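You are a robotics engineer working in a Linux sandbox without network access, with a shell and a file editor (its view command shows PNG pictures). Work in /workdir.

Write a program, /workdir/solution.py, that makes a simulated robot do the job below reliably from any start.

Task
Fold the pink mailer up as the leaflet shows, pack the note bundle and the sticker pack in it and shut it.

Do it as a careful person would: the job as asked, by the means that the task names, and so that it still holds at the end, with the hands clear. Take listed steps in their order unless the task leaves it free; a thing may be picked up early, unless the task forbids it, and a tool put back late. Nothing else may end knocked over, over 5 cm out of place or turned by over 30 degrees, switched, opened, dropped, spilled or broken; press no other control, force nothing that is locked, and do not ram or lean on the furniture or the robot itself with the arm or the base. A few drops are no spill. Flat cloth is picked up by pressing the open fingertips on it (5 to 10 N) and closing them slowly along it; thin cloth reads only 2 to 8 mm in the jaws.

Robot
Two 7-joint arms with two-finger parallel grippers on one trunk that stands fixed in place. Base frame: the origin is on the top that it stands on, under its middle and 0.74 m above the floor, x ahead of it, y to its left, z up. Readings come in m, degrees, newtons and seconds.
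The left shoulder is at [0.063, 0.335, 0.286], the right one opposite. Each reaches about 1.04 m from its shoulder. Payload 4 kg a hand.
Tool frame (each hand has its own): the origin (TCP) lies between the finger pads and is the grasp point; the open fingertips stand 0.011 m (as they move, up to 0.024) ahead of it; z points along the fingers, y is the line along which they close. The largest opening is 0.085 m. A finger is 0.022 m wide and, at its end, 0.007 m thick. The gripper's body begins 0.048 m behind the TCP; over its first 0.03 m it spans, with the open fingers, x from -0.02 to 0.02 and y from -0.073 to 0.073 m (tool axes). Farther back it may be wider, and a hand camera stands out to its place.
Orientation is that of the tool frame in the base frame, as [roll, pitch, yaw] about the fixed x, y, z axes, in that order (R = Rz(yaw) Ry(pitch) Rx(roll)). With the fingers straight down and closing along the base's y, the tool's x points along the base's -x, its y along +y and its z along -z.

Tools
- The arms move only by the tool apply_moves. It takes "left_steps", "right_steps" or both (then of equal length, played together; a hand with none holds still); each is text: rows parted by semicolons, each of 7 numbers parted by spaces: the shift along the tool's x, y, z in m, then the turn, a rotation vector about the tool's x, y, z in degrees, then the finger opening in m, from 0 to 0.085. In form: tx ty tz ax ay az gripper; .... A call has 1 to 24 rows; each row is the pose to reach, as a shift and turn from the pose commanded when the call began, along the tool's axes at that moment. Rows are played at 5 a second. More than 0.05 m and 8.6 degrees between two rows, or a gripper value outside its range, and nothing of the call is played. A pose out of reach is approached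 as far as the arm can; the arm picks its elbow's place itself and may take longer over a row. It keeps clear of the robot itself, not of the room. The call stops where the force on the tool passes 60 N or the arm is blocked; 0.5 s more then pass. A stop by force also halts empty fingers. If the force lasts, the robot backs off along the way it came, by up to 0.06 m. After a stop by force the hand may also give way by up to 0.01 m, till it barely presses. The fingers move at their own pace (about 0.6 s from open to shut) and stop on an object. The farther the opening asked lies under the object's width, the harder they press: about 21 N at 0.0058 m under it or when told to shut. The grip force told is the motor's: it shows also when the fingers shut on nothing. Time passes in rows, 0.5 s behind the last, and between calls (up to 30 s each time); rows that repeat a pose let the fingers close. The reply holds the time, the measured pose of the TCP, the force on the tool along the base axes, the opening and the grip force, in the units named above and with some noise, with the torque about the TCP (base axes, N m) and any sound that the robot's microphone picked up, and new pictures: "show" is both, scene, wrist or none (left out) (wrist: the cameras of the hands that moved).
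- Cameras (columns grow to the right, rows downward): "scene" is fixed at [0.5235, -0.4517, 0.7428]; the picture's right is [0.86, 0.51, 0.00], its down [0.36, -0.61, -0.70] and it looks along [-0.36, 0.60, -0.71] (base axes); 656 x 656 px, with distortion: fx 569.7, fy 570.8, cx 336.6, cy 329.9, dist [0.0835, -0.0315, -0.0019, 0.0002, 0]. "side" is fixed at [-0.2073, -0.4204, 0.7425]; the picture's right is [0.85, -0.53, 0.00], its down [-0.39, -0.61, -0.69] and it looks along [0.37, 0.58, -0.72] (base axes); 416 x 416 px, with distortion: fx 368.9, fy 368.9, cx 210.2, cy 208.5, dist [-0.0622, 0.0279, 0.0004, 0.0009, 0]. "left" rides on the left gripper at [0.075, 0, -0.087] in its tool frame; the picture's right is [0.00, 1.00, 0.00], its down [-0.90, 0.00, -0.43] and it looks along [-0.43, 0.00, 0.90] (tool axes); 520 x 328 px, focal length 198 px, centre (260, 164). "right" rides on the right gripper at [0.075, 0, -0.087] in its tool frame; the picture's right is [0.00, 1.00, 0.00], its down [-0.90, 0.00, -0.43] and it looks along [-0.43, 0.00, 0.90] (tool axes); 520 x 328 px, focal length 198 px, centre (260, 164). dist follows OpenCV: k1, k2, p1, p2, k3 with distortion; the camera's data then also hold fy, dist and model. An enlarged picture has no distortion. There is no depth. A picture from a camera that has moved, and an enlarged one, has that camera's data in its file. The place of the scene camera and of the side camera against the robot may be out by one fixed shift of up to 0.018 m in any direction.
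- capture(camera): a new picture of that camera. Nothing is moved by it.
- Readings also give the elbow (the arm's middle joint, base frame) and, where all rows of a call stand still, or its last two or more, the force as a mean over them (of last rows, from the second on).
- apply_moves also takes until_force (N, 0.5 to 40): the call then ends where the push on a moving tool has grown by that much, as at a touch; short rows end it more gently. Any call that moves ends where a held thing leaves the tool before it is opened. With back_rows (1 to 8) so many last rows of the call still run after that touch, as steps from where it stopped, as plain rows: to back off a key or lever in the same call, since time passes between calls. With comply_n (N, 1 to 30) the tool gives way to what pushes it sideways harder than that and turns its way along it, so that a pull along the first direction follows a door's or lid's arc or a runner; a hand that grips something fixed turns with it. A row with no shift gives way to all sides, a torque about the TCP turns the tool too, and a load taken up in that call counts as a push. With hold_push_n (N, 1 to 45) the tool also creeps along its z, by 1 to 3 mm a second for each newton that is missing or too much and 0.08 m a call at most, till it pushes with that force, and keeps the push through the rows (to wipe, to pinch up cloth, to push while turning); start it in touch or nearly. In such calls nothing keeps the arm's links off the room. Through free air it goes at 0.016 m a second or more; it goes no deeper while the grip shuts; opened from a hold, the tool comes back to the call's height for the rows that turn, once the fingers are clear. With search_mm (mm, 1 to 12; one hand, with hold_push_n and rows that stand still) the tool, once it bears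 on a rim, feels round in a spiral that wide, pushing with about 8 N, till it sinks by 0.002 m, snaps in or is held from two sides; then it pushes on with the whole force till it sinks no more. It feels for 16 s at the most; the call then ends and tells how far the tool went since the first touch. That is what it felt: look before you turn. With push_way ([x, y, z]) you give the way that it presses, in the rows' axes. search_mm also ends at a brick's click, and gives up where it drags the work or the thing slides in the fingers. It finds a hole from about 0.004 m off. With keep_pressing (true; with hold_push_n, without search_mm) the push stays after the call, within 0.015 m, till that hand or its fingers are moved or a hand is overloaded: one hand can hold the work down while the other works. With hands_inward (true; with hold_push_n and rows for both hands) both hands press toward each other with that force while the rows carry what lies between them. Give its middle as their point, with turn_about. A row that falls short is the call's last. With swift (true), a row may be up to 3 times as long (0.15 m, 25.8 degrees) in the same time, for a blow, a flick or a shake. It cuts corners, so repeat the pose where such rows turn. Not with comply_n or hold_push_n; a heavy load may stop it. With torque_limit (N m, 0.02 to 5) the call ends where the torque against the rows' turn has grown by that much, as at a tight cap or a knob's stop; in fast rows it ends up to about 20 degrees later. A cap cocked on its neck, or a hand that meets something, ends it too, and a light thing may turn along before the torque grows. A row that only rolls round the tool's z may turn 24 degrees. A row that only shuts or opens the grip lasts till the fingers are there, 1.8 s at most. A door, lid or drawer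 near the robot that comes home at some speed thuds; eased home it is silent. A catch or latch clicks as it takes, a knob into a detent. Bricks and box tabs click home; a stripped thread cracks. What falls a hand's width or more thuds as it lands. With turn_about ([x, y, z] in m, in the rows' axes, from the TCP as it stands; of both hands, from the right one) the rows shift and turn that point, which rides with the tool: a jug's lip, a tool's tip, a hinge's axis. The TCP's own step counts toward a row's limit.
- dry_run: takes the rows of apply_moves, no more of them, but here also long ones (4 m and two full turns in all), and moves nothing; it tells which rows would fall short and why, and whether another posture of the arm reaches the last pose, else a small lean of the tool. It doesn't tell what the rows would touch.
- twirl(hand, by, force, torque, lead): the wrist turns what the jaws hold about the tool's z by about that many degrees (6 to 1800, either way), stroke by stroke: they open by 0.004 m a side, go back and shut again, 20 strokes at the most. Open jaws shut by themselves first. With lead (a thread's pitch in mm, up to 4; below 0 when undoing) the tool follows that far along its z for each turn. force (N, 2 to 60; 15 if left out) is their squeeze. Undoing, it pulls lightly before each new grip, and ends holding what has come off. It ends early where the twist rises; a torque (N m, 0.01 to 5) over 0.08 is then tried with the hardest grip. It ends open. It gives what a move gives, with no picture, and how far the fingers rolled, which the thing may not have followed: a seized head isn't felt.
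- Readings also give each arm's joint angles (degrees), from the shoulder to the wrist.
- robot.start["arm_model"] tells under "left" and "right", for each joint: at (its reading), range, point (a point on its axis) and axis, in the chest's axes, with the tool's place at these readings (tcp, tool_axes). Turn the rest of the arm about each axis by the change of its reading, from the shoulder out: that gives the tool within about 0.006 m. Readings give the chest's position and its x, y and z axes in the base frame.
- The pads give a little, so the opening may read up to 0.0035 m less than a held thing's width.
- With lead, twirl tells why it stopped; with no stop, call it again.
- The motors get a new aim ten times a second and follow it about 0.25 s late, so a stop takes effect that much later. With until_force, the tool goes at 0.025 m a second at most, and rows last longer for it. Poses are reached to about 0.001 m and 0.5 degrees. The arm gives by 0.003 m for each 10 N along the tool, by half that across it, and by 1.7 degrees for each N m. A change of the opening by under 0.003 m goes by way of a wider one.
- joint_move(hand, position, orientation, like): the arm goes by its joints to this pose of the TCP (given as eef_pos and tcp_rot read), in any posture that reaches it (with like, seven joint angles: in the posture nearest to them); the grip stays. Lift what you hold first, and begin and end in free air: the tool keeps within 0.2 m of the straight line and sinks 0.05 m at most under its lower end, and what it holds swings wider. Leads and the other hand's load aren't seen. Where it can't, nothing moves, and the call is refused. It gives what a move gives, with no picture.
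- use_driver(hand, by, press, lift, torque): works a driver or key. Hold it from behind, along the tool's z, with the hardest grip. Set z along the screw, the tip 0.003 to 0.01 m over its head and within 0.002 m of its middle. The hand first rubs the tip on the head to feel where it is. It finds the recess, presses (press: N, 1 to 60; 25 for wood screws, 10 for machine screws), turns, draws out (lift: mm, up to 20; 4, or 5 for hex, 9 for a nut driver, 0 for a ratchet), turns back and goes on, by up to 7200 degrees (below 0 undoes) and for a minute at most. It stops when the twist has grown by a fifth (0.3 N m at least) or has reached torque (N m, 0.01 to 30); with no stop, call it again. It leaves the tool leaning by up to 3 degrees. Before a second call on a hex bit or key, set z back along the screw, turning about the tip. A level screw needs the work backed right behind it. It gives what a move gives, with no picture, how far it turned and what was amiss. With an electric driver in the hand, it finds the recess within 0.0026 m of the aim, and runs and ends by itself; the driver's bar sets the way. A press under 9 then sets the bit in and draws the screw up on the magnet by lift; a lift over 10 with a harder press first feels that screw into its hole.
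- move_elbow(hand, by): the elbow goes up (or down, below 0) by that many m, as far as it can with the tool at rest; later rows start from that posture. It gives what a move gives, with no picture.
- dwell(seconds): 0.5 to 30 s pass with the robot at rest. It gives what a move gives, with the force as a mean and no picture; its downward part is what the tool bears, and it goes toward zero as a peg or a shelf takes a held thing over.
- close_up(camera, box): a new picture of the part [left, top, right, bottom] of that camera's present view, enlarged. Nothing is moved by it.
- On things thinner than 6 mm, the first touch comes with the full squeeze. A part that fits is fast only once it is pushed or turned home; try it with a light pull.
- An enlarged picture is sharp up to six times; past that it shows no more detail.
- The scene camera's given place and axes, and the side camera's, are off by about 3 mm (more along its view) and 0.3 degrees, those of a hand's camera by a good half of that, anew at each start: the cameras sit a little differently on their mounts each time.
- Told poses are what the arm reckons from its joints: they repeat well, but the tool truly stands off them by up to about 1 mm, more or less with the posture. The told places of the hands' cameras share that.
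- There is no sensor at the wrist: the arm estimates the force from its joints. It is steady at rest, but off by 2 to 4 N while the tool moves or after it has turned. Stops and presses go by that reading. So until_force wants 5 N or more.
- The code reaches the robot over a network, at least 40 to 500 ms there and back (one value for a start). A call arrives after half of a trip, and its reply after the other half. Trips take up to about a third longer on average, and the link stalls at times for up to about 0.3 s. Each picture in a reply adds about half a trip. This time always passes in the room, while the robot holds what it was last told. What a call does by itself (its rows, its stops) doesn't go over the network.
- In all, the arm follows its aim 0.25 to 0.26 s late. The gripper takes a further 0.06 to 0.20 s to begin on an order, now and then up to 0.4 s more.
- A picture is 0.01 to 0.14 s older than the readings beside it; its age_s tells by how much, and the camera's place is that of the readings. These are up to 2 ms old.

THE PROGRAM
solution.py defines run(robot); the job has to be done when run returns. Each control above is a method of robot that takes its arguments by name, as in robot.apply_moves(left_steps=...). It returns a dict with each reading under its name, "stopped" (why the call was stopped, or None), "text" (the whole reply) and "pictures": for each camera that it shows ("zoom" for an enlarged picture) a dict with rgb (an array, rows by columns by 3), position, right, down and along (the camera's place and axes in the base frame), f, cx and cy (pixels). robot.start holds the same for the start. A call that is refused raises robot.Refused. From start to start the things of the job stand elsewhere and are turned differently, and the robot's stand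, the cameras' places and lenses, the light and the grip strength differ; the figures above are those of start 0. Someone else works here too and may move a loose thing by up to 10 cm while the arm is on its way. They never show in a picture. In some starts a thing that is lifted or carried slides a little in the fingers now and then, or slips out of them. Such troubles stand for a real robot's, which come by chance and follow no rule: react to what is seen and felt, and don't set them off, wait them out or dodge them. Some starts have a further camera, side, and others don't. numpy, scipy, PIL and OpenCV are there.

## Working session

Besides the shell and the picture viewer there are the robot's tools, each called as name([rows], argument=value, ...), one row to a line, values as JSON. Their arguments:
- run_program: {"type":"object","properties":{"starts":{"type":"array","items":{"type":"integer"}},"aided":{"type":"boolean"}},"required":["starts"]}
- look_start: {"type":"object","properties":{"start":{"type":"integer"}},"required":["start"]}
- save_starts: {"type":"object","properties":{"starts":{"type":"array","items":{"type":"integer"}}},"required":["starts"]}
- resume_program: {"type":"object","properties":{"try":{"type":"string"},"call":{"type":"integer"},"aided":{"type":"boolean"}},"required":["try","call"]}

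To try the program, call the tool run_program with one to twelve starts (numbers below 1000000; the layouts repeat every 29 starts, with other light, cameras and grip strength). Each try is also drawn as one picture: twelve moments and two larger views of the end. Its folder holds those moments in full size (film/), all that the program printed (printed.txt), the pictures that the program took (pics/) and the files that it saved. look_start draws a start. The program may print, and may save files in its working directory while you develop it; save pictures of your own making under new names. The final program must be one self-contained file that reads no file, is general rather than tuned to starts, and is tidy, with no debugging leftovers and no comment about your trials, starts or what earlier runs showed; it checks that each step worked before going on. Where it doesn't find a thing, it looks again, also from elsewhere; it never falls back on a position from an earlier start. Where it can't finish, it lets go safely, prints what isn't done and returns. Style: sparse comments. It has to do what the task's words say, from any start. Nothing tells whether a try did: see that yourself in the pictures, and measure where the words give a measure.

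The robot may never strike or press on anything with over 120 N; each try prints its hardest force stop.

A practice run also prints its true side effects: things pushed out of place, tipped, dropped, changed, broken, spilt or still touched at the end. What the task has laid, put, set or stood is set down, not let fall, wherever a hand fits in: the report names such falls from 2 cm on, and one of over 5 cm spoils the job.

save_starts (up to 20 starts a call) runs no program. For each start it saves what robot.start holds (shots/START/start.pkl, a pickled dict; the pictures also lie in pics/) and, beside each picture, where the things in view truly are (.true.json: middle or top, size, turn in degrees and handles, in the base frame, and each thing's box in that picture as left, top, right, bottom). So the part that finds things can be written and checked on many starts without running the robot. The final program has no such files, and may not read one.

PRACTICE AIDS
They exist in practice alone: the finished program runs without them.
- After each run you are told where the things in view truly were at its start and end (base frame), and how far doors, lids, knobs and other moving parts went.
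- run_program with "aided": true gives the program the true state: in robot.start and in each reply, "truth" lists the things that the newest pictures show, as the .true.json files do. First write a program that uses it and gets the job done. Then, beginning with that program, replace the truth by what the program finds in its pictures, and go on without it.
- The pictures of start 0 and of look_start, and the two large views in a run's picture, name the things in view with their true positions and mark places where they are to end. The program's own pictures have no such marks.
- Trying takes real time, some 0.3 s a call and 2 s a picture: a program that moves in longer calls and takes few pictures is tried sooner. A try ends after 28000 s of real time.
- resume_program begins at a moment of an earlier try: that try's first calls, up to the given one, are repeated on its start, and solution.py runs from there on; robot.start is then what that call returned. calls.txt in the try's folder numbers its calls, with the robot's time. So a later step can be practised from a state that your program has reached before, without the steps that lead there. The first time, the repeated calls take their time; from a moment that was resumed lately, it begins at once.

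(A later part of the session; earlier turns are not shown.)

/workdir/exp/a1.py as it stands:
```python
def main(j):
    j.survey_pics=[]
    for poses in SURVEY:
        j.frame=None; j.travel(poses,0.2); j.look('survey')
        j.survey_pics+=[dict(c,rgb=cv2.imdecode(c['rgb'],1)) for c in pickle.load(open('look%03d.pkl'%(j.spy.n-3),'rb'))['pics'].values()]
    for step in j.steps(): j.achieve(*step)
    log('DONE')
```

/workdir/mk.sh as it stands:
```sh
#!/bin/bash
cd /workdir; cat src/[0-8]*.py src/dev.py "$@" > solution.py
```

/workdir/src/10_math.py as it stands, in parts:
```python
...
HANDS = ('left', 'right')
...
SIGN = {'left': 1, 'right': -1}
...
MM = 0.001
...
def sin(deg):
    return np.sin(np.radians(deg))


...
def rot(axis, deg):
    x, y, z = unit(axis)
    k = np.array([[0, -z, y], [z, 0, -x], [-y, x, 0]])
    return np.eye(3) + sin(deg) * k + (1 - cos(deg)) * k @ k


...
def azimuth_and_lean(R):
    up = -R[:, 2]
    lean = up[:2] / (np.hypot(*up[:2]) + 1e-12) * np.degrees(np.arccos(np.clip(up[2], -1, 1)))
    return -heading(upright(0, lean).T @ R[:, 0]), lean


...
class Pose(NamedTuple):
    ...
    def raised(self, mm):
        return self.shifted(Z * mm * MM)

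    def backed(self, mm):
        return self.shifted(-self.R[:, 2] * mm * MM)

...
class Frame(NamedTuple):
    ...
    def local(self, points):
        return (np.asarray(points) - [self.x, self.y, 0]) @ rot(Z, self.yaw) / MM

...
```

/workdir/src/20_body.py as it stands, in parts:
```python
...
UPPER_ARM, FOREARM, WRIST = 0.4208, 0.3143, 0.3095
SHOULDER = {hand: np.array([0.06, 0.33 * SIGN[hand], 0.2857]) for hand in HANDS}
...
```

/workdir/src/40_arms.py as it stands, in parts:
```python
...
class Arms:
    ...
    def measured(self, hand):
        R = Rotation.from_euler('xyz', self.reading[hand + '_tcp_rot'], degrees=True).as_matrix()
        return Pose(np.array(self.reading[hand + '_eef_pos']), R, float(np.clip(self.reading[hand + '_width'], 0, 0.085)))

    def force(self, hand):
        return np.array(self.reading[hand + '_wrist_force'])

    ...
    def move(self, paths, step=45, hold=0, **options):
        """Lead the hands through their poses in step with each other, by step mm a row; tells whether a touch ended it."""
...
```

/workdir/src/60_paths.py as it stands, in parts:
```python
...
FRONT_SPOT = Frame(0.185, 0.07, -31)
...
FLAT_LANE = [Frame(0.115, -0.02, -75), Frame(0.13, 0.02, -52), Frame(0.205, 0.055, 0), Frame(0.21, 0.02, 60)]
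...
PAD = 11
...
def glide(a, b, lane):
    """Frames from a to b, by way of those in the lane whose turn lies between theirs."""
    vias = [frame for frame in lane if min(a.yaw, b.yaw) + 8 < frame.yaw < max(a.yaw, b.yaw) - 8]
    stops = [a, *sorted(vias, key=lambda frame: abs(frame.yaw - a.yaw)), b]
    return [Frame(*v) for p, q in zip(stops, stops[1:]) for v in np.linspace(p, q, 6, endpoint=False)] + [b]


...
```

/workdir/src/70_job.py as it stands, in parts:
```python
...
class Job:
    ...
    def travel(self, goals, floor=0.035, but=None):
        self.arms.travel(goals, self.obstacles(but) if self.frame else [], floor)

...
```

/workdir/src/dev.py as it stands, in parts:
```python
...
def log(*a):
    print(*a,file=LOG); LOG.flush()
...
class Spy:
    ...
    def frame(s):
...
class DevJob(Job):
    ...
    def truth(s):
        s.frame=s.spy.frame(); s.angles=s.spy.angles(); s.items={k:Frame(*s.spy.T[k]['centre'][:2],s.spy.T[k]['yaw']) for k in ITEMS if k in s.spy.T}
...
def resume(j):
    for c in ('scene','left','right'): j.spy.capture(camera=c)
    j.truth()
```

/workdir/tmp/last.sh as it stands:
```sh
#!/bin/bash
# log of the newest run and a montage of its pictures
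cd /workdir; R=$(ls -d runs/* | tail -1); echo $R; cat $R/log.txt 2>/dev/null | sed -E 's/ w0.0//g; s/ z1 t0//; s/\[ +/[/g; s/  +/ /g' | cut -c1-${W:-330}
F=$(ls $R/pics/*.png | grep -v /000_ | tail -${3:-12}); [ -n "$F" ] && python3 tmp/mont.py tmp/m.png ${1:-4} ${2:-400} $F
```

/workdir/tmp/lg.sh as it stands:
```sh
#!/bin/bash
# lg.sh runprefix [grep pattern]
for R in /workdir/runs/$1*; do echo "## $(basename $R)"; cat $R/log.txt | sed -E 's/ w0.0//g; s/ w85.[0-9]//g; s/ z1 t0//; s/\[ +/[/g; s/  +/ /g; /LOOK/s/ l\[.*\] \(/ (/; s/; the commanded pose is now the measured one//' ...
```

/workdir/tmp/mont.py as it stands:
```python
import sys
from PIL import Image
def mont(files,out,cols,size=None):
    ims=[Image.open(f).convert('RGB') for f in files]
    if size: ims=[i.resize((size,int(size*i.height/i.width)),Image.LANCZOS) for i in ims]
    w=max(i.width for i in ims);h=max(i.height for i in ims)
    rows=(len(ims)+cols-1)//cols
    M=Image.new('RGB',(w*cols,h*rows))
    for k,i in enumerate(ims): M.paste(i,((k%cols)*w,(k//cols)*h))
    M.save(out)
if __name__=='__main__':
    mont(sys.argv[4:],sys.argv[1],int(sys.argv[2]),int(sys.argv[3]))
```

resume_program(try="047_start42", call=39, aided=true)

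```text
start 42: the program ran to its end; ended at 99 s after 15 calls; force stops 0; side effects: wj mailer right dust is still touched; picture: runs/048_start42/film.png
truly, at the start (base frame, m): pink mailer middle [0.131, -0.135, 0.001], turned -101.0 degrees; note bundle middle [0.171, 0.278, 0.009], turned -125.0 degrees; pink mailer inside top [0.134, -0.136, 0.002], turned -101.0 degrees; sticker pack middle [0.217, -0.363, 0.009], turned 57.0 degrees; leaflet middle [0.515, -0.098, 0.133], turned -90.0 degrees; pink mailer left lid wing middle [0.316, -0.071, 0.001], turned to 0.0 degrees (shut 90.0, open 0.0); pink mailer tuck flap middle [0.374, -0.183, 0.001], turned to -0.0 degrees (shut 90.0, open 0.0); pink mailer lid middle [0.295, -0.168, 0.001], turned to -0.0 degrees (shut 90.0, open 0.0); pink mailer right lid wing middle [0.278, -0.265, 0.001], turned to 0.0 degrees (shut 90.0, open 0.0); pink mailer left back ear middle [0.233, -0.045, 0.001], turned to 0.0 degrees (shut 90.0, open 0.0)
truly, at the end (base frame, m): pink mailer middle [0.118, -0.037, 0.001], turned -74.0 degrees; note bundle middle [0.319, 0.401, 0.009], turned -60.0 degrees; pink mailer inside top [0.122, -0.036, 0.002], turned -74.0 degrees; sticker pack middle [0.217, -0.363, 0.009], turned 57.0 degrees; pink mailer right back ear middle [0.228, -0.118, 0.001], turned to 0.1 degrees (shut 90.0, open 0.0); pink mailer right lid wing middle [0.308, -0.084, 0.001], turned to -0.0 degrees (shut 90.0, open 0.0); pink mailer left lid wing middle [0.253, 0.105, 0.001], turned to 0.1 degrees (shut 90.0, open 0.0); pink mailer tuck flap middle [0.356, 0.033, 0.001], turned to 0.1 degrees (shut 90.0, open 0.0); pink mailer back wall middle [0.199, -0.014, 0.001], turned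 to -0.0 degrees (shut 90.0, open 0.0); pink mailer lid middle [0.279, 0.01, 0.001], turned to 0.1 degrees (shut 90.0, open 0.0); pink mailer right outer wall middle [0.15, -0.147, 0.001], turned to 0.0 degrees (shut 90.0, open 0.0); pink mailer right wall top middle [0.159, -0.177, 0.001], turned to 0.0 degrees (shut 90.0, open 0.0); pink mailer right inner wall middle [0.167, -0.206, 0.001], turned to -0.0 degrees (shut 90.0, open 0.0); pink mailer left back ear middle [0.167, 0.09, 0.001], turned to 0.0 degrees (shut 90.0, open 0.0); pink mailer right front ear middle [0.069, -0.164, 0.001], turned to 0.0 degrees (shut 90.0, open 0.0); pink mailer front wall middle [0.037, -0.061, 0.001], turned to 0.0 degrees (shut 90.0, open 0.0)
truly, parts that move: pink mailer left lid wing turns from 90 (shut) to 0 (open) degrees: 0 at the start, 0 to 0.1 on the way, 0.1 at the end; pink mailer tuck flap turns from 90 (shut) to 0 (open) degrees: -0 at the start, -0 to 0.1 on the way, 0.1 at the end; pink mailer lid turns from 90 (shut) to 0 (open) degrees: -0 at the start, -0 to 0.2 on the way, 0.1 at the end; pink mailer right lid wing turns from 90 (shut) to 0 (open) degrees: 0 at the start, -0.1 to 0 on the way, -0 at the end; pink mailer left back ear turns from 90 (shut) to 0 (open) degrees: 0 at the start, 0 to 0 on the way, 0 at the end; pink mailer back wall turns from 90 (shut) to 0 (open) degrees: -0 at the start, -0 to -0 on the way, -0 at the end; pink mailer right back ear turns from 90 (shut) to 0 (open) degrees: 0 at the start, 0 to 0.1 on the way, 0.1 at the end; pink mailer right outer wall turns from 90 (shut) to 0 (open) degrees: -0 at the start, -0 to -0 on the way, 0 at the end
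```

```bash
cd /workdir && W=250 tmp/last.sh 4 350 4 | sed 's/array//g; s/[()]//g'
```

```text
runs/048_start42
[0.131 -0.135 -101.15 ] [-85.9, 230. , -0.5], [-0., 0.], [2., -0., 5.] [113.4, 118.4, 4.2], [-24., 0.], [2., 2., 5.]
[0.128 -0.116 -96.792] [-94.7, 225.9, -0.2], [-0., 0.], [6., -1., 4.] [105.7, 117. , 3.4], [-19., -0.], [1., 1., 5.]
[0.125 -0.097 -92.433] [-92.5, 228.6, -0.3], [-0., 0.], [5., -1., 4.] [106.2, 117. , 2.4], [-14., 0.], [3., 1., 3.]
[0.123 -0.078 -88.075] [-88.9, 231.2, -0.1], [-0., 0.], [6., -1., 7.] [105.7, 116.3, 1.2], [-9., 0.], [2., 2., 4.]
[0.12 -0.058 -83.717] [-90.4, 234. , -0.3], [-0., 0.], [7., -2., 7.] [103.8, 116.8, 1. ], [-3., 0.], [3., 0., 4.]
[0.118 -0.039 -79.358] [-96.1, 233.2, -0.3], [-0., 0.], [6., -3., 6.] [100.1, 117.8, 1.3], [0., 0.], [4., 1., 10.]
[0.115 -0.02 -75. ] [-97.1, 234.3, -0.3], [-0., 0.], [6., -3., 6.] [99. , 118. , 1.1], [-0., 0.], [3., 2., 10.]
```

View /workdir/tmp/m.png

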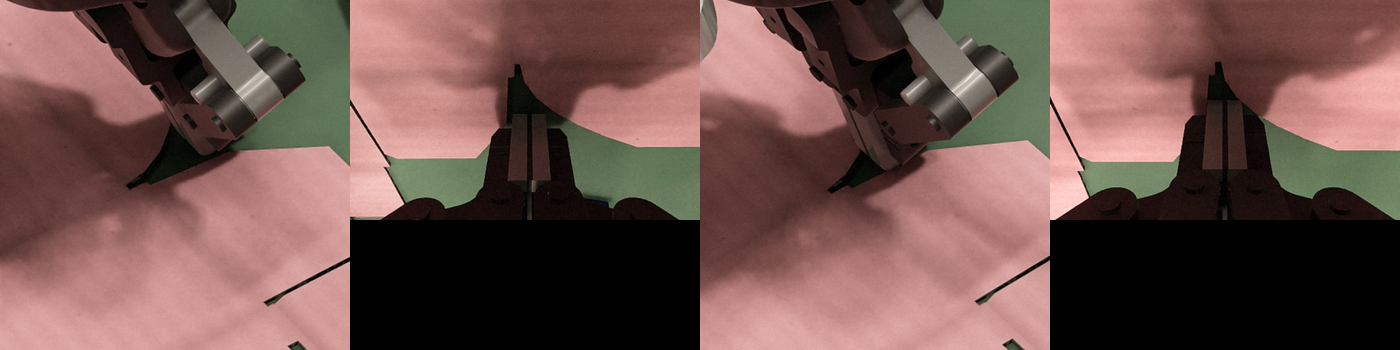

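```bash
cd /workdir && cat > exp/a7.py <<'E'
N0=39
def peg(hand, frame, play=0):
    x, y = {'left': (-86 - play, 229 + play), 'right': (SEAT[0] + 2 * play, SEAT[1] + play / 3)}[hand]
    for lean in range(0, 36):
        pose = frame.pose((x, y, (PAD if hand=='left' else 6.5) * sin(lean) - 1.3), 0 if hand=='left' else 90, (SIGN[hand] * lean, 0))
        if np.linalg.norm(pose.backed(WRIST / MM).p - SHOULDER[hand]) > 0.27:
            break
    return pose
SEAT=[120,122]
def main(j):
    resume(j); arms=j.arms
    def L(f):
        g=j.spy.frame(); log(np.round(f,3),*[(g.local(arms.measured(h).tip).round(1),np.round(azimuth_and_lean(rot(Z,-g.yaw)@arms.aim[h].R)[1]),np.round(arms.force(h)@rot(Z,g.yaw))) for h in HANDS])
    j.travel({'right':peg('right',j.frame,10).raised(15)})
    for p in (10,3,-2,-5):
        arms.move({'right':peg('right',j.frame,p)},step=6); L(p)
    j.truth(); SEAT[:]=j.frame.local(arms.measured('right').tip)[:2]+(2,0)
    frames = glide(j.frame, FRONT_SPOT, FLAT_LANE)
    arms.move({'left': [peg('left', j.frame, 7).raised(15),peg('left', j.frame, 7), peg('left', j.frame)]}, step=6)
    for k in range(0,len(frames),3):
        arms.move({hand: [peg(hand, f) for f in frames[k:k+3]] for hand in HANDS}, step=12); L(frames[k:k+3][-1])
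E
./mk.sh exp/a7.py
```

```text
(no output)
```

resume_program(try="047_start42", call=39, aided=true)

```text
start 42: the program ran to its end; ended at 112 s after 16 calls; force stops 0; side effects: wj mailer lid is still touched; picture: runs/049_start42/film.png
truly, at the start (base frame, m): pink mailer middle [0.131, -0.135, 0.001], turned -101.0 degrees; note bundle middle [0.171, 0.278, 0.009], turned -125.0 degrees; pink mailer inside top [0.134, -0.136, 0.002], turned -101.0 degrees; sticker pack middle [0.217, -0.363, 0.009], turned 57.0 degrees; leaflet middle [0.515, -0.098, 0.133], turned -90.0 degrees; pink mailer left lid wing middle [0.316, -0.071, 0.001], turned to 0.0 degrees (shut 90.0, open 0.0); pink mailer tuck flap middle [0.374, -0.183, 0.001], turned to -0.0 degrees (shut 90.0, open 0.0); pink mailer lid middle [0.295, -0.168, 0.001], turned to -0.0 degrees (shut 90.0, open 0.0); pink mailer right lid wing middle [0.278, -0.265, 0.001], turned to 0.0 degrees (shut 90.0, open 0.0); pink mailer left back ear middle [0.233, -0.045, 0.001], turned to 0.0 degrees (shut 90.0, open 0.0)
truly, at the end (base frame, m): pink mailer middle [0.177, 0.032, 0.001], turned -53.0 degrees; note bundle middle [0.319, 0.401, 0.009], turned -60.0 degrees; pink mailer inside top [0.18, 0.034, 0.002], turned -53.0 degrees; sticker pack middle [0.217, -0.363, 0.009], turned 57.0 degrees; pink mailer lid middle [0.312, 0.133, 0.001], turned to 0.0 degrees (shut 90.0, open 0.0); pink mailer right lid wing middle [0.372, 0.054, 0.001], turned to 0.3 degrees (shut 90.0, open 0.0); pink mailer tuck flap middle [0.376, 0.181, 0.001], turned to 0.5 degrees (shut 90.0, open 0.0); pink mailer left lid wing middle [0.254, 0.213, 0.001], turned to 0.3 degrees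 (shut 90.0, open 0.0); pink mailer back wall middle [0.245, 0.083, 0.001], turned to -0.0 degrees (shut 90.0, open 0.0); pink mailer right back ear middle [0.308, -0.005, 0.001], turned to 0.2 degrees (shut 90.0, open 0.0); plywood wall middle [0.192, 0.445, 0.044], turned -90.0 degrees; pink mailer left back ear middle [0.179, 0.168, 0.001], turned to 0.1 degrees (shut 90.0, open 0.0); flag middle [0.278, 0.452, 0.03], turned -160.0 degrees; plywood wall middle [0.154, 0.445, 0.044], turned -90.0 degrees; plywood wall middle [0.116, 0.445, 0.044], turned -90.0 degrees; pink mailer right outer wall middle [0.246, -0.06, 0.001], turned to 0.0 degrees (shut 90.0, open 0.0)
truly, parts that move: pink mailer left lid wing turns from 90 (shut) to 0 (open) degrees: 0 at the start, 0 to 0.3 on the way, 0.3 at the end; pink mailer tuck flap turns from 90 (shut) to 0 (open) degrees: -0 at the start, -0 to 0.5 on the way, 0.5 at the end; pink mailer lid turns from 90 (shut) to 0 (open) degrees: -0 at the start, -0 to 0.1 on the way, 0 at the end; pink mailer right lid wing turns from 90 (shut) to 0 (open) degrees: 0 at the start, 0 to 0.3 on the way, 0.3 at the end; pink mailer left back ear turns from 90 (shut) to 0 (open) degrees: 0 at the start, 0 to 0.1 on the way, 0.1 at the end; pink mailer right back ear turns from 90 (shut) to 0 (open) degrees: 0 at the start, 0 to 0.2 on the way, 0.2 at the end; pink mailer back wall turns from 90 (shut) to 0 (open) degrees: -0 at the start, -0.1 to -0 on the way, -0 at the end; pink mailer right outer wall turns from 90 (shut) to 0 (open) degrees: -0 at the start, -0 to -0 on the way, 0 at the end
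```

```bash
cd /workdir && W=250 tmp/lg.sh 049 | sed 's/array//g; s/[()]//g'
```

```text
## 049_start42
10 [-94.1, 237.4, 13.7], [0., -0.], [3., -0., 2.] [139.4, 125.6, 1.6], [-28., 0.], [-0., 2., 2.]
3 [-94.1, 237.4, 13.7], [0., -0.], [3., -0., 2.] [124.9, 123.9, 1.6], [-26., 0.], [-0., 1., 0.]
-2 [-94.1, 237.4, 13.7], [0., -0.], [3., -0., 2.] [115.5, 121.7, 1.5], [-24., 0.], [-1., 3., -1.]
-5 [-89.9, 239. , 13.7], [0., -0.], [4., -0., 2.] [112.2, 120.9, 1.5], [-23., 0.], [0., 1., -0.]
[0.125 -0.095 -92.095] [-101.8, 227.7, -0.3], [-0., -0.], [5., -0., 2.] [99.6, 121.9, 1.9], [-14., -0.], [1., 3., 5.]
[0.118 -0.039 -79.274] [-116.2, 225. , -0.4], [-0., -0.], [4., -4., 4.] [87.8, 122.9, 1.4], [0., 0.], [5., 1., 8.]
[0.12 -0.007 -67.333] [-135.7, 219.6, -0.2], [-0., 0.], [5., -3., 6.] [73.4, 129.9, 1.6], [0., -0.], [2., -1., 7.]
[0.128 0.013 -55.833] [-152.5, 209.9, 0.9], [6., 1.], [3., -4., 5.] [62. , 136.8, 1.8], [0., -0.], [3., 1., 6.]
[0.148 0.037 -45. ] [-168.1, 207.6, 1.9], [12., 3.], [5., -5., 9.] [49.4, 152.4, 1.7], [0., -0.], [2., -2., 5.]
[0.176 0.062 -34.5 ] [-186.6, 212. , 2.8], [16., 6.], [6., -5., 9.] [35.7, 178.1, 1.7], [0., -0.], [2., -1., 5.]
[0.185 0.07 -31. ] [-190.4, 210. , 3.2], [18., 7.], [4., -6., 8.] [31.8, 184.3, 1.5], [0., -0.], [2., -0., 6.]
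```

```bash
cd /workdir && wc -l src/*.py exp/a1.py && cat src/00*.py src/10_math.py src/20_body.py src/30_card.py
```

```text
  128 src/10_math.py
   84 src/20_body.py
   88 src/30_card.py
  191 src/40_arms.py
  203 src/60_paths.py
   76 src/65_choose.py
  371 src/70_job.py
   88 src/dev.py
    7 exp/a1.py
 1236 total
import re
from functools import partial
from itertools import permutations, product
from typing import NamedTuple

import cv2
import numpy as np
from scipy.spatial.distance import cdist
from scipy.spatial.transform import Rotation

HANDS = ('left', 'right')
OTHER = {'left': 'right', 'right': 'left'}
SIGN = {'left': 1, 'right': -1}
X, Y, Z = np.eye(3)
MM = 0.001


class Trouble(Exception):
    """An attempt at a step went wrong."""


class OutOfReach(Trouble):
    """A hand cannot get to where it is wanted."""


class Stuck(Exception):
    """The job cannot go on."""


def unit(v):
    v = np.asarray(v, float)
    return v / np.linalg.norm(v)


def cos(deg):
    return np.cos(np.radians(deg))


def sin(deg):
    return np.sin(np.radians(deg))


def wrap(deg):
    return (np.asarray(deg) + 180) % 360 - 180


def heading(v):
    return float(np.degrees(np.arctan2(v[1], v[0])))


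def rot(axis, deg):
    x, y, z = unit(axis)
    k = np.array([[0, -z, y], [z, 0, -x], [-y, x, 0]])
    return np.eye(3) + sin(deg) * k + (1 - cos(deg)) * k @ k


def upright(azimuth, lean=(0, 0)):
    """Tool axes with the fingers down, the camera toward azimuth and the wrist leaning by so many degrees in x, y."""
    c, s = cos(azimuth), sin(azimuth)
    R = np.array([[c, s, 0], [s, -c, 0], [0, 0, -1.0]])
    angle = np.hypot(*lean)
    return rot([-lean[1], lean[0], 0], angle) @ R if angle > 1e-6 else R


def azimuth_and_lean(R):
    up = -R[:, 2]
    lean = up[:2] / (np.hypot(*up[:2]) + 1e-12) * np.degrees(np.arccos(np.clip(up[2], -1, 1)))
    return -heading(upright(0, lean).T @ R[:, 0]), lean


def tip_ahead(width):
    """How far the fingertips stand ahead of the TCP at this opening."""
    return float(np.sqrt(0.0571 ** 2 - (width / 2 - 0.0053) ** 2) - 0.0326)


class Pose(NamedTuple):
    p: np.ndarray
    R: np.ndarray
    width: float

    @property
    def tip(self):
        return self.p + self.R[:, 2] * tip_ahead(self.width)

    def shifted(self, by):
        return self._replace(p=self.p + by)

    def raised(self, mm):
        return self.shifted(Z * mm * MM)

    def backed(self, mm):
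        return self.shifted(-self.R[:, 2] * mm * MM)

    def opened(self, mm):
        return self._replace(width=mm * MM)

    def pressing(self, newtons):
        """The aim at which the arm's give makes it press straight down with this force."""
        return self.shifted(self.R @ (np.array([0.15, 0.15, 0.3]) * MM * (self.R.T @ -Z) * newtons))


class Frame(NamedTuple):
    """A place on the table. Points in it are given in mm."""
    x: float
    y: float
    yaw: float

    def at(self, points):
        return np.asarray(points, float) * MM @ rot(Z, self.yaw).T + [self.x, self.y, 0]

    def local(self, points):
        return (np.asarray(points) - [self.x, self.y, 0]) @ rot(Z, self.yaw) / MM

    def within(self, x, y, yaw):
        return Frame(*self.at((x, y, 0))[:2], self.yaw + yaw)

    def offset(self, other, radius=150):
        """How far, in mm, points at this radius may lie from their places in the other frame."""
        return np.hypot(self.x - other.x, self.y - other.y) / MM + radius * np.radians(abs(wrap(self.yaw - other.yaw)))

    def pose(self, tip, azimuth, lean=(0, 0), width=0):
        R = rot(Z, self.yaw) @ upright(azimuth, lean)
        return Pose(self.at(tip) - R[:, 2] * tip_ahead(width * MM), R, width * MM)


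TABLE = Frame(0, 0, 0)


# ---------------------------------------------------------------- the robot's body

UPPER_ARM, FOREARM, WRIST = 0.4208, 0.3143, 0.3095
SHOULDER = {hand: np.array([0.06, 0.33 * SIGN[hand], 0.2857]) for hand in HANDS}
CAMERA_AT = np.array([0.075, 0.0, -0.087])
CAMERA_AXES = np.array([[0, 1, 0], [-0.902, 0, -0.431], [-0.431, 0, 0.902]]).T
HAND_BALLS = MM * np.array([
    [0, 20, -72, 22], [0, -20, -72, 22], [0, 0, -125, 42], [0, 0, -165, 46], [0, 0, -210, 46], [0, 0, -260, 48],
    [0, 0, -310, 60], [-40, 0, -95, 20], [-40, 0, -112, 20], [81, 0, -100, 23], [52, 0, -110, 14],
    [58, 27, -154, 25], [58, -27, -154, 25], [58, 0, -154, 25]])


def chain(a, b, radius, count):
    return np.c_[np.linspace(a, b, count), np.full(count, radius)]


POST = np.vstack([chain([0, 0, 0.02], [0, 0, 0.06], 0.052, 3), chain([0, 0, 0.12], [-0.16, 0, 0.6], 0.025, 16)]
                 + [chain([-0.08, y, 0.108], [0.058, y, 0.108], 0.019, 8) for y in (-0.017, 0.017)])


def posture(hand, pose):
    """The elbow's place, the last joint's angle and the margin (degrees) left to the elbow's and wrist's limits."""
    w = pose.p - WRIST * pose.R[:, 2] - SHOULDER[hand]
    d = np.clip(np.linalg.norm(w), 0.15, UPPER_ARM + FOREARM - 0.001)
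    n = unit(w)
    along = (UPPER_ARM ** 2 - FOREARM ** 2 + d * d) / (2 * d)
    elbow = along * n + np.sqrt(UPPER_ARM ** 2 - along ** 2) * unit(Z - n * n[2] + 1e-9)
    fore = unit(n * d - elbow)
    bend = np.degrees(np.arccos(fore @ elbow / UPPER_ARM))
    flex = np.degrees(np.arccos(np.clip(fore @ pose.R[:, 2], -1, 1)))
    roll = SIGN[hand] * -heading(pose.R.T @ fore)
    return elbow + SHOULDER[hand], roll, min(144 - bend, bend - 25, 115 - flex, flex - 12)


def carried(balls, pose):
    return np.c_[balls[:, :3] @ pose.R.T + pose.p, balls[:, 3]]


def hand_balls(pose):
    half, tip = pose.width / 2, tip_ahead(pose.width)
    pivot = np.array([0, half + 0.018, tip - 0.053, 0.015])
    knuckle = np.array([0, 0.046 + 0.2 * half, -0.062 - 0.35 * half, 0.019])
    finger = np.array([[0, half + 0.001, tip - 0.011, 0.011], [0, half + 0.002, tip - 0.029, 0.012],
                       pivot, (pivot + knuckle) / 2, knuckle])
    return carried(np.vstack([finger, finger * [1, -1, 1, 1], HAND_BALLS]), pose)


def moving_balls(hand, pose):
    return np.vstack([hand_balls(pose), chain(pose.p - WRIST * pose.R[:, 2], posture(hand, pose)[0], 0.055, 7)])


def pedestal(hand):
    return chain(SHOULDER[hand] * [1, 1, 0], SHOULDER[hand], 0.062, 9)


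def arm_balls(hand, pose):
    return np.vstack([moving_balls(hand, pose), chain(SHOULDER[hand], posture(hand, pose)[0], 0.065, 8)])


FIXTURES = np.vstack([POST, pedestal('left'), pedestal('right')])


def gap(a, b):
    if not len(a) or not len(b):
        return 1.0
    return float((cdist(a[:, :3], b[:, :3]) - a[:, 3:] - b[:, 3]).min())


def comfort(hand, path):
    """Above 0 where a hand can follow these poses clear of its limits and the robot; 1 is ample."""
    _, rolls, margins = zip(*(posture(hand, pose) for pose in path))
    rolls = np.degrees(np.unwrap(np.radians(rolls)))
    room = min(gap(hand_balls(pose), FIXTURES) for pose in path)
    return min(min(margins) / 8, (168 - np.abs(rolls).max()) / 25, (room - 0.004) / 0.025, 1.0)


def sprawl(path):
    """How far the hand strays low down beyond the cleared part of the table, where other things may stand."""
    balls = np.vstack([hand_balls(pose) for pose in path])
    x, y, z, r = balls[balls[:, 2] - balls[:, 3] < 0.27].T
    return float(np.max([x + r - 0.40 - 0.3 * z, -0.07 - x + r, np.abs(y) + r - 0.39 - 2 * np.maximum(z - r - 0.13, 0)],
                        initial=0.0))


# ---------------------------------------------------------------- the mailer
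# Its frame: x along the front wall, y toward the lid, mm. A side is +1 or -1, the sign of x.

THICK = 1.6
SIDES = ((-1, 'left'), (1, 'right'))


class Panel(NamedTuple):
    parent: object
    outward: tuple
    hinge: float
    outline: np.ndarray


def _panels():
    def both(half):
        return np.array(half + [(-x, y) for x, y in reversed(half)], float)

    notch = [(10 * cos(a), -112.3 + 10 * sin(a)) for a in (0, 35, 70)]
    corner = [(53.3 + 20 * cos(a), 252.5 + 20 * sin(a)) for a in (0, 30, 60, 90)]
    panels = {
        'base': Panel(None, (0, 0), 0, both([(85.7, -56), (85.7, 56)])),
        'front': Panel('base', (0, -1), 56, both([(83.5, -56), (83.5, -112.3)] + notch)),
        'back': Panel('base', (0, 1), 56, both([(83.5, 56), (83.5, 112.9)])),
        'lid': Panel('back', (0, 1), 112.9, both([(77.5, 112.9), (77.5, 222.4)])),
        'flap': Panel('lid', (0, 1), 222.4, both([(73.3, 222.4)] + corner))}
    ear = np.array([(83.5, 57.5), (130.5, 57.5), (134.5, 61.5), (134.5, 95.5), (110, 109.3), (83.5, 111.3)])
    wing = np.array([(77.5, 114), (90, 117), (100, 123), (110, 134), (126, 161), (126, 199), (77.5, 217)])
    for s in (1, -1):
        def across(half):
            return both([(y, x) for x, y in half])[:, ::-1] * [s, 1]

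        panels['front ear', s] = Panel('front', (s, 0), 83.5, ear * [s, -1])
        panels['back ear', s] = Panel('back', (s, 0), 83.5, ear * [s, 1])
        panels['wing', s] = Panel('lid', (s, 0), 77.5, wing * [s, 1])
        panels['outer', s] = Panel('base', (s, 0), 85.7, across([(85.7, 56.3), (142.8, 56.3)]))
        panels['rim', s] = Panel(('outer', s), (s, 0), 142.8, across([(142.8, 54), (147.6, 54)]))
        panels['inner', s] = Panel(('rim', s), (s, 0), 147.6, across([(147.6, 53.5), (201.7, 50.5)]))
    return panels


PANELS = _panels()


def placements(angles):
    """For each panel, the turn and shift that take it from the flat blank to where these crease angles put it."""
    placed = {'base': (np.eye(3), Z * THICK / 2)}
    for name, panel in PANELS.items():
        if panel.parent:
            out = np.array([*panel.outward, 0.0])
            turn = rot([out[1], -out[0], 0], angles.get(name, 0.0))
            R, t = placed[panel.parent]
            placed[name] = (R @ turn, t + R @ (out - turn @ out) * panel.hinge)
    return placed


def on_panel(placement, points):
    R, t = placement
    return np.asarray(points, float) @ R[:, :2].T + t


def _dots(outline, step=12.0):
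    rim = [np.linspace(a, b, int(np.linalg.norm(b - a) / step) + 1, endpoint=False)
           for a, b in zip(outline, np.roll(outline, -1, 0))]
    low, high = outline.min(0), outline.max(0)
    grid = product(np.arange(low[0] + step, high[0], step), np.arange(low[1] + step, high[1], step))
    return np.vstack(rim + [p for p in grid if cv2.pointPolygonTest(outline.astype(np.float32), p, False) > 0])


DOTS = {name: _dots(panel.outline) for name, panel in PANELS.items()}


def card_balls(frame, angles, names=PANELS):
    placed = placements(angles)
    points = frame.at(np.vstack([on_panel(placed[name], DOTS[name]) for name in names]))
    return np.c_[points, np.full(len(points), 0.001)]


ITEMS = {'note bundle': (86, 49), 'sticker pack': (60, 44)}
ITEM_HEIGHT = 17


def item_balls(name, place):
    x, y = np.array(ITEMS[name]) / 2 - 7
    points = place.at([(*p, ITEM_HEIGHT / 2) for p in product(np.linspace(-x, x, 5), (-y, 0, y))])
    return np.c_[points, np.full(len(points), 0.009)]

cat: 'src/00*.py': No such file or directory
```

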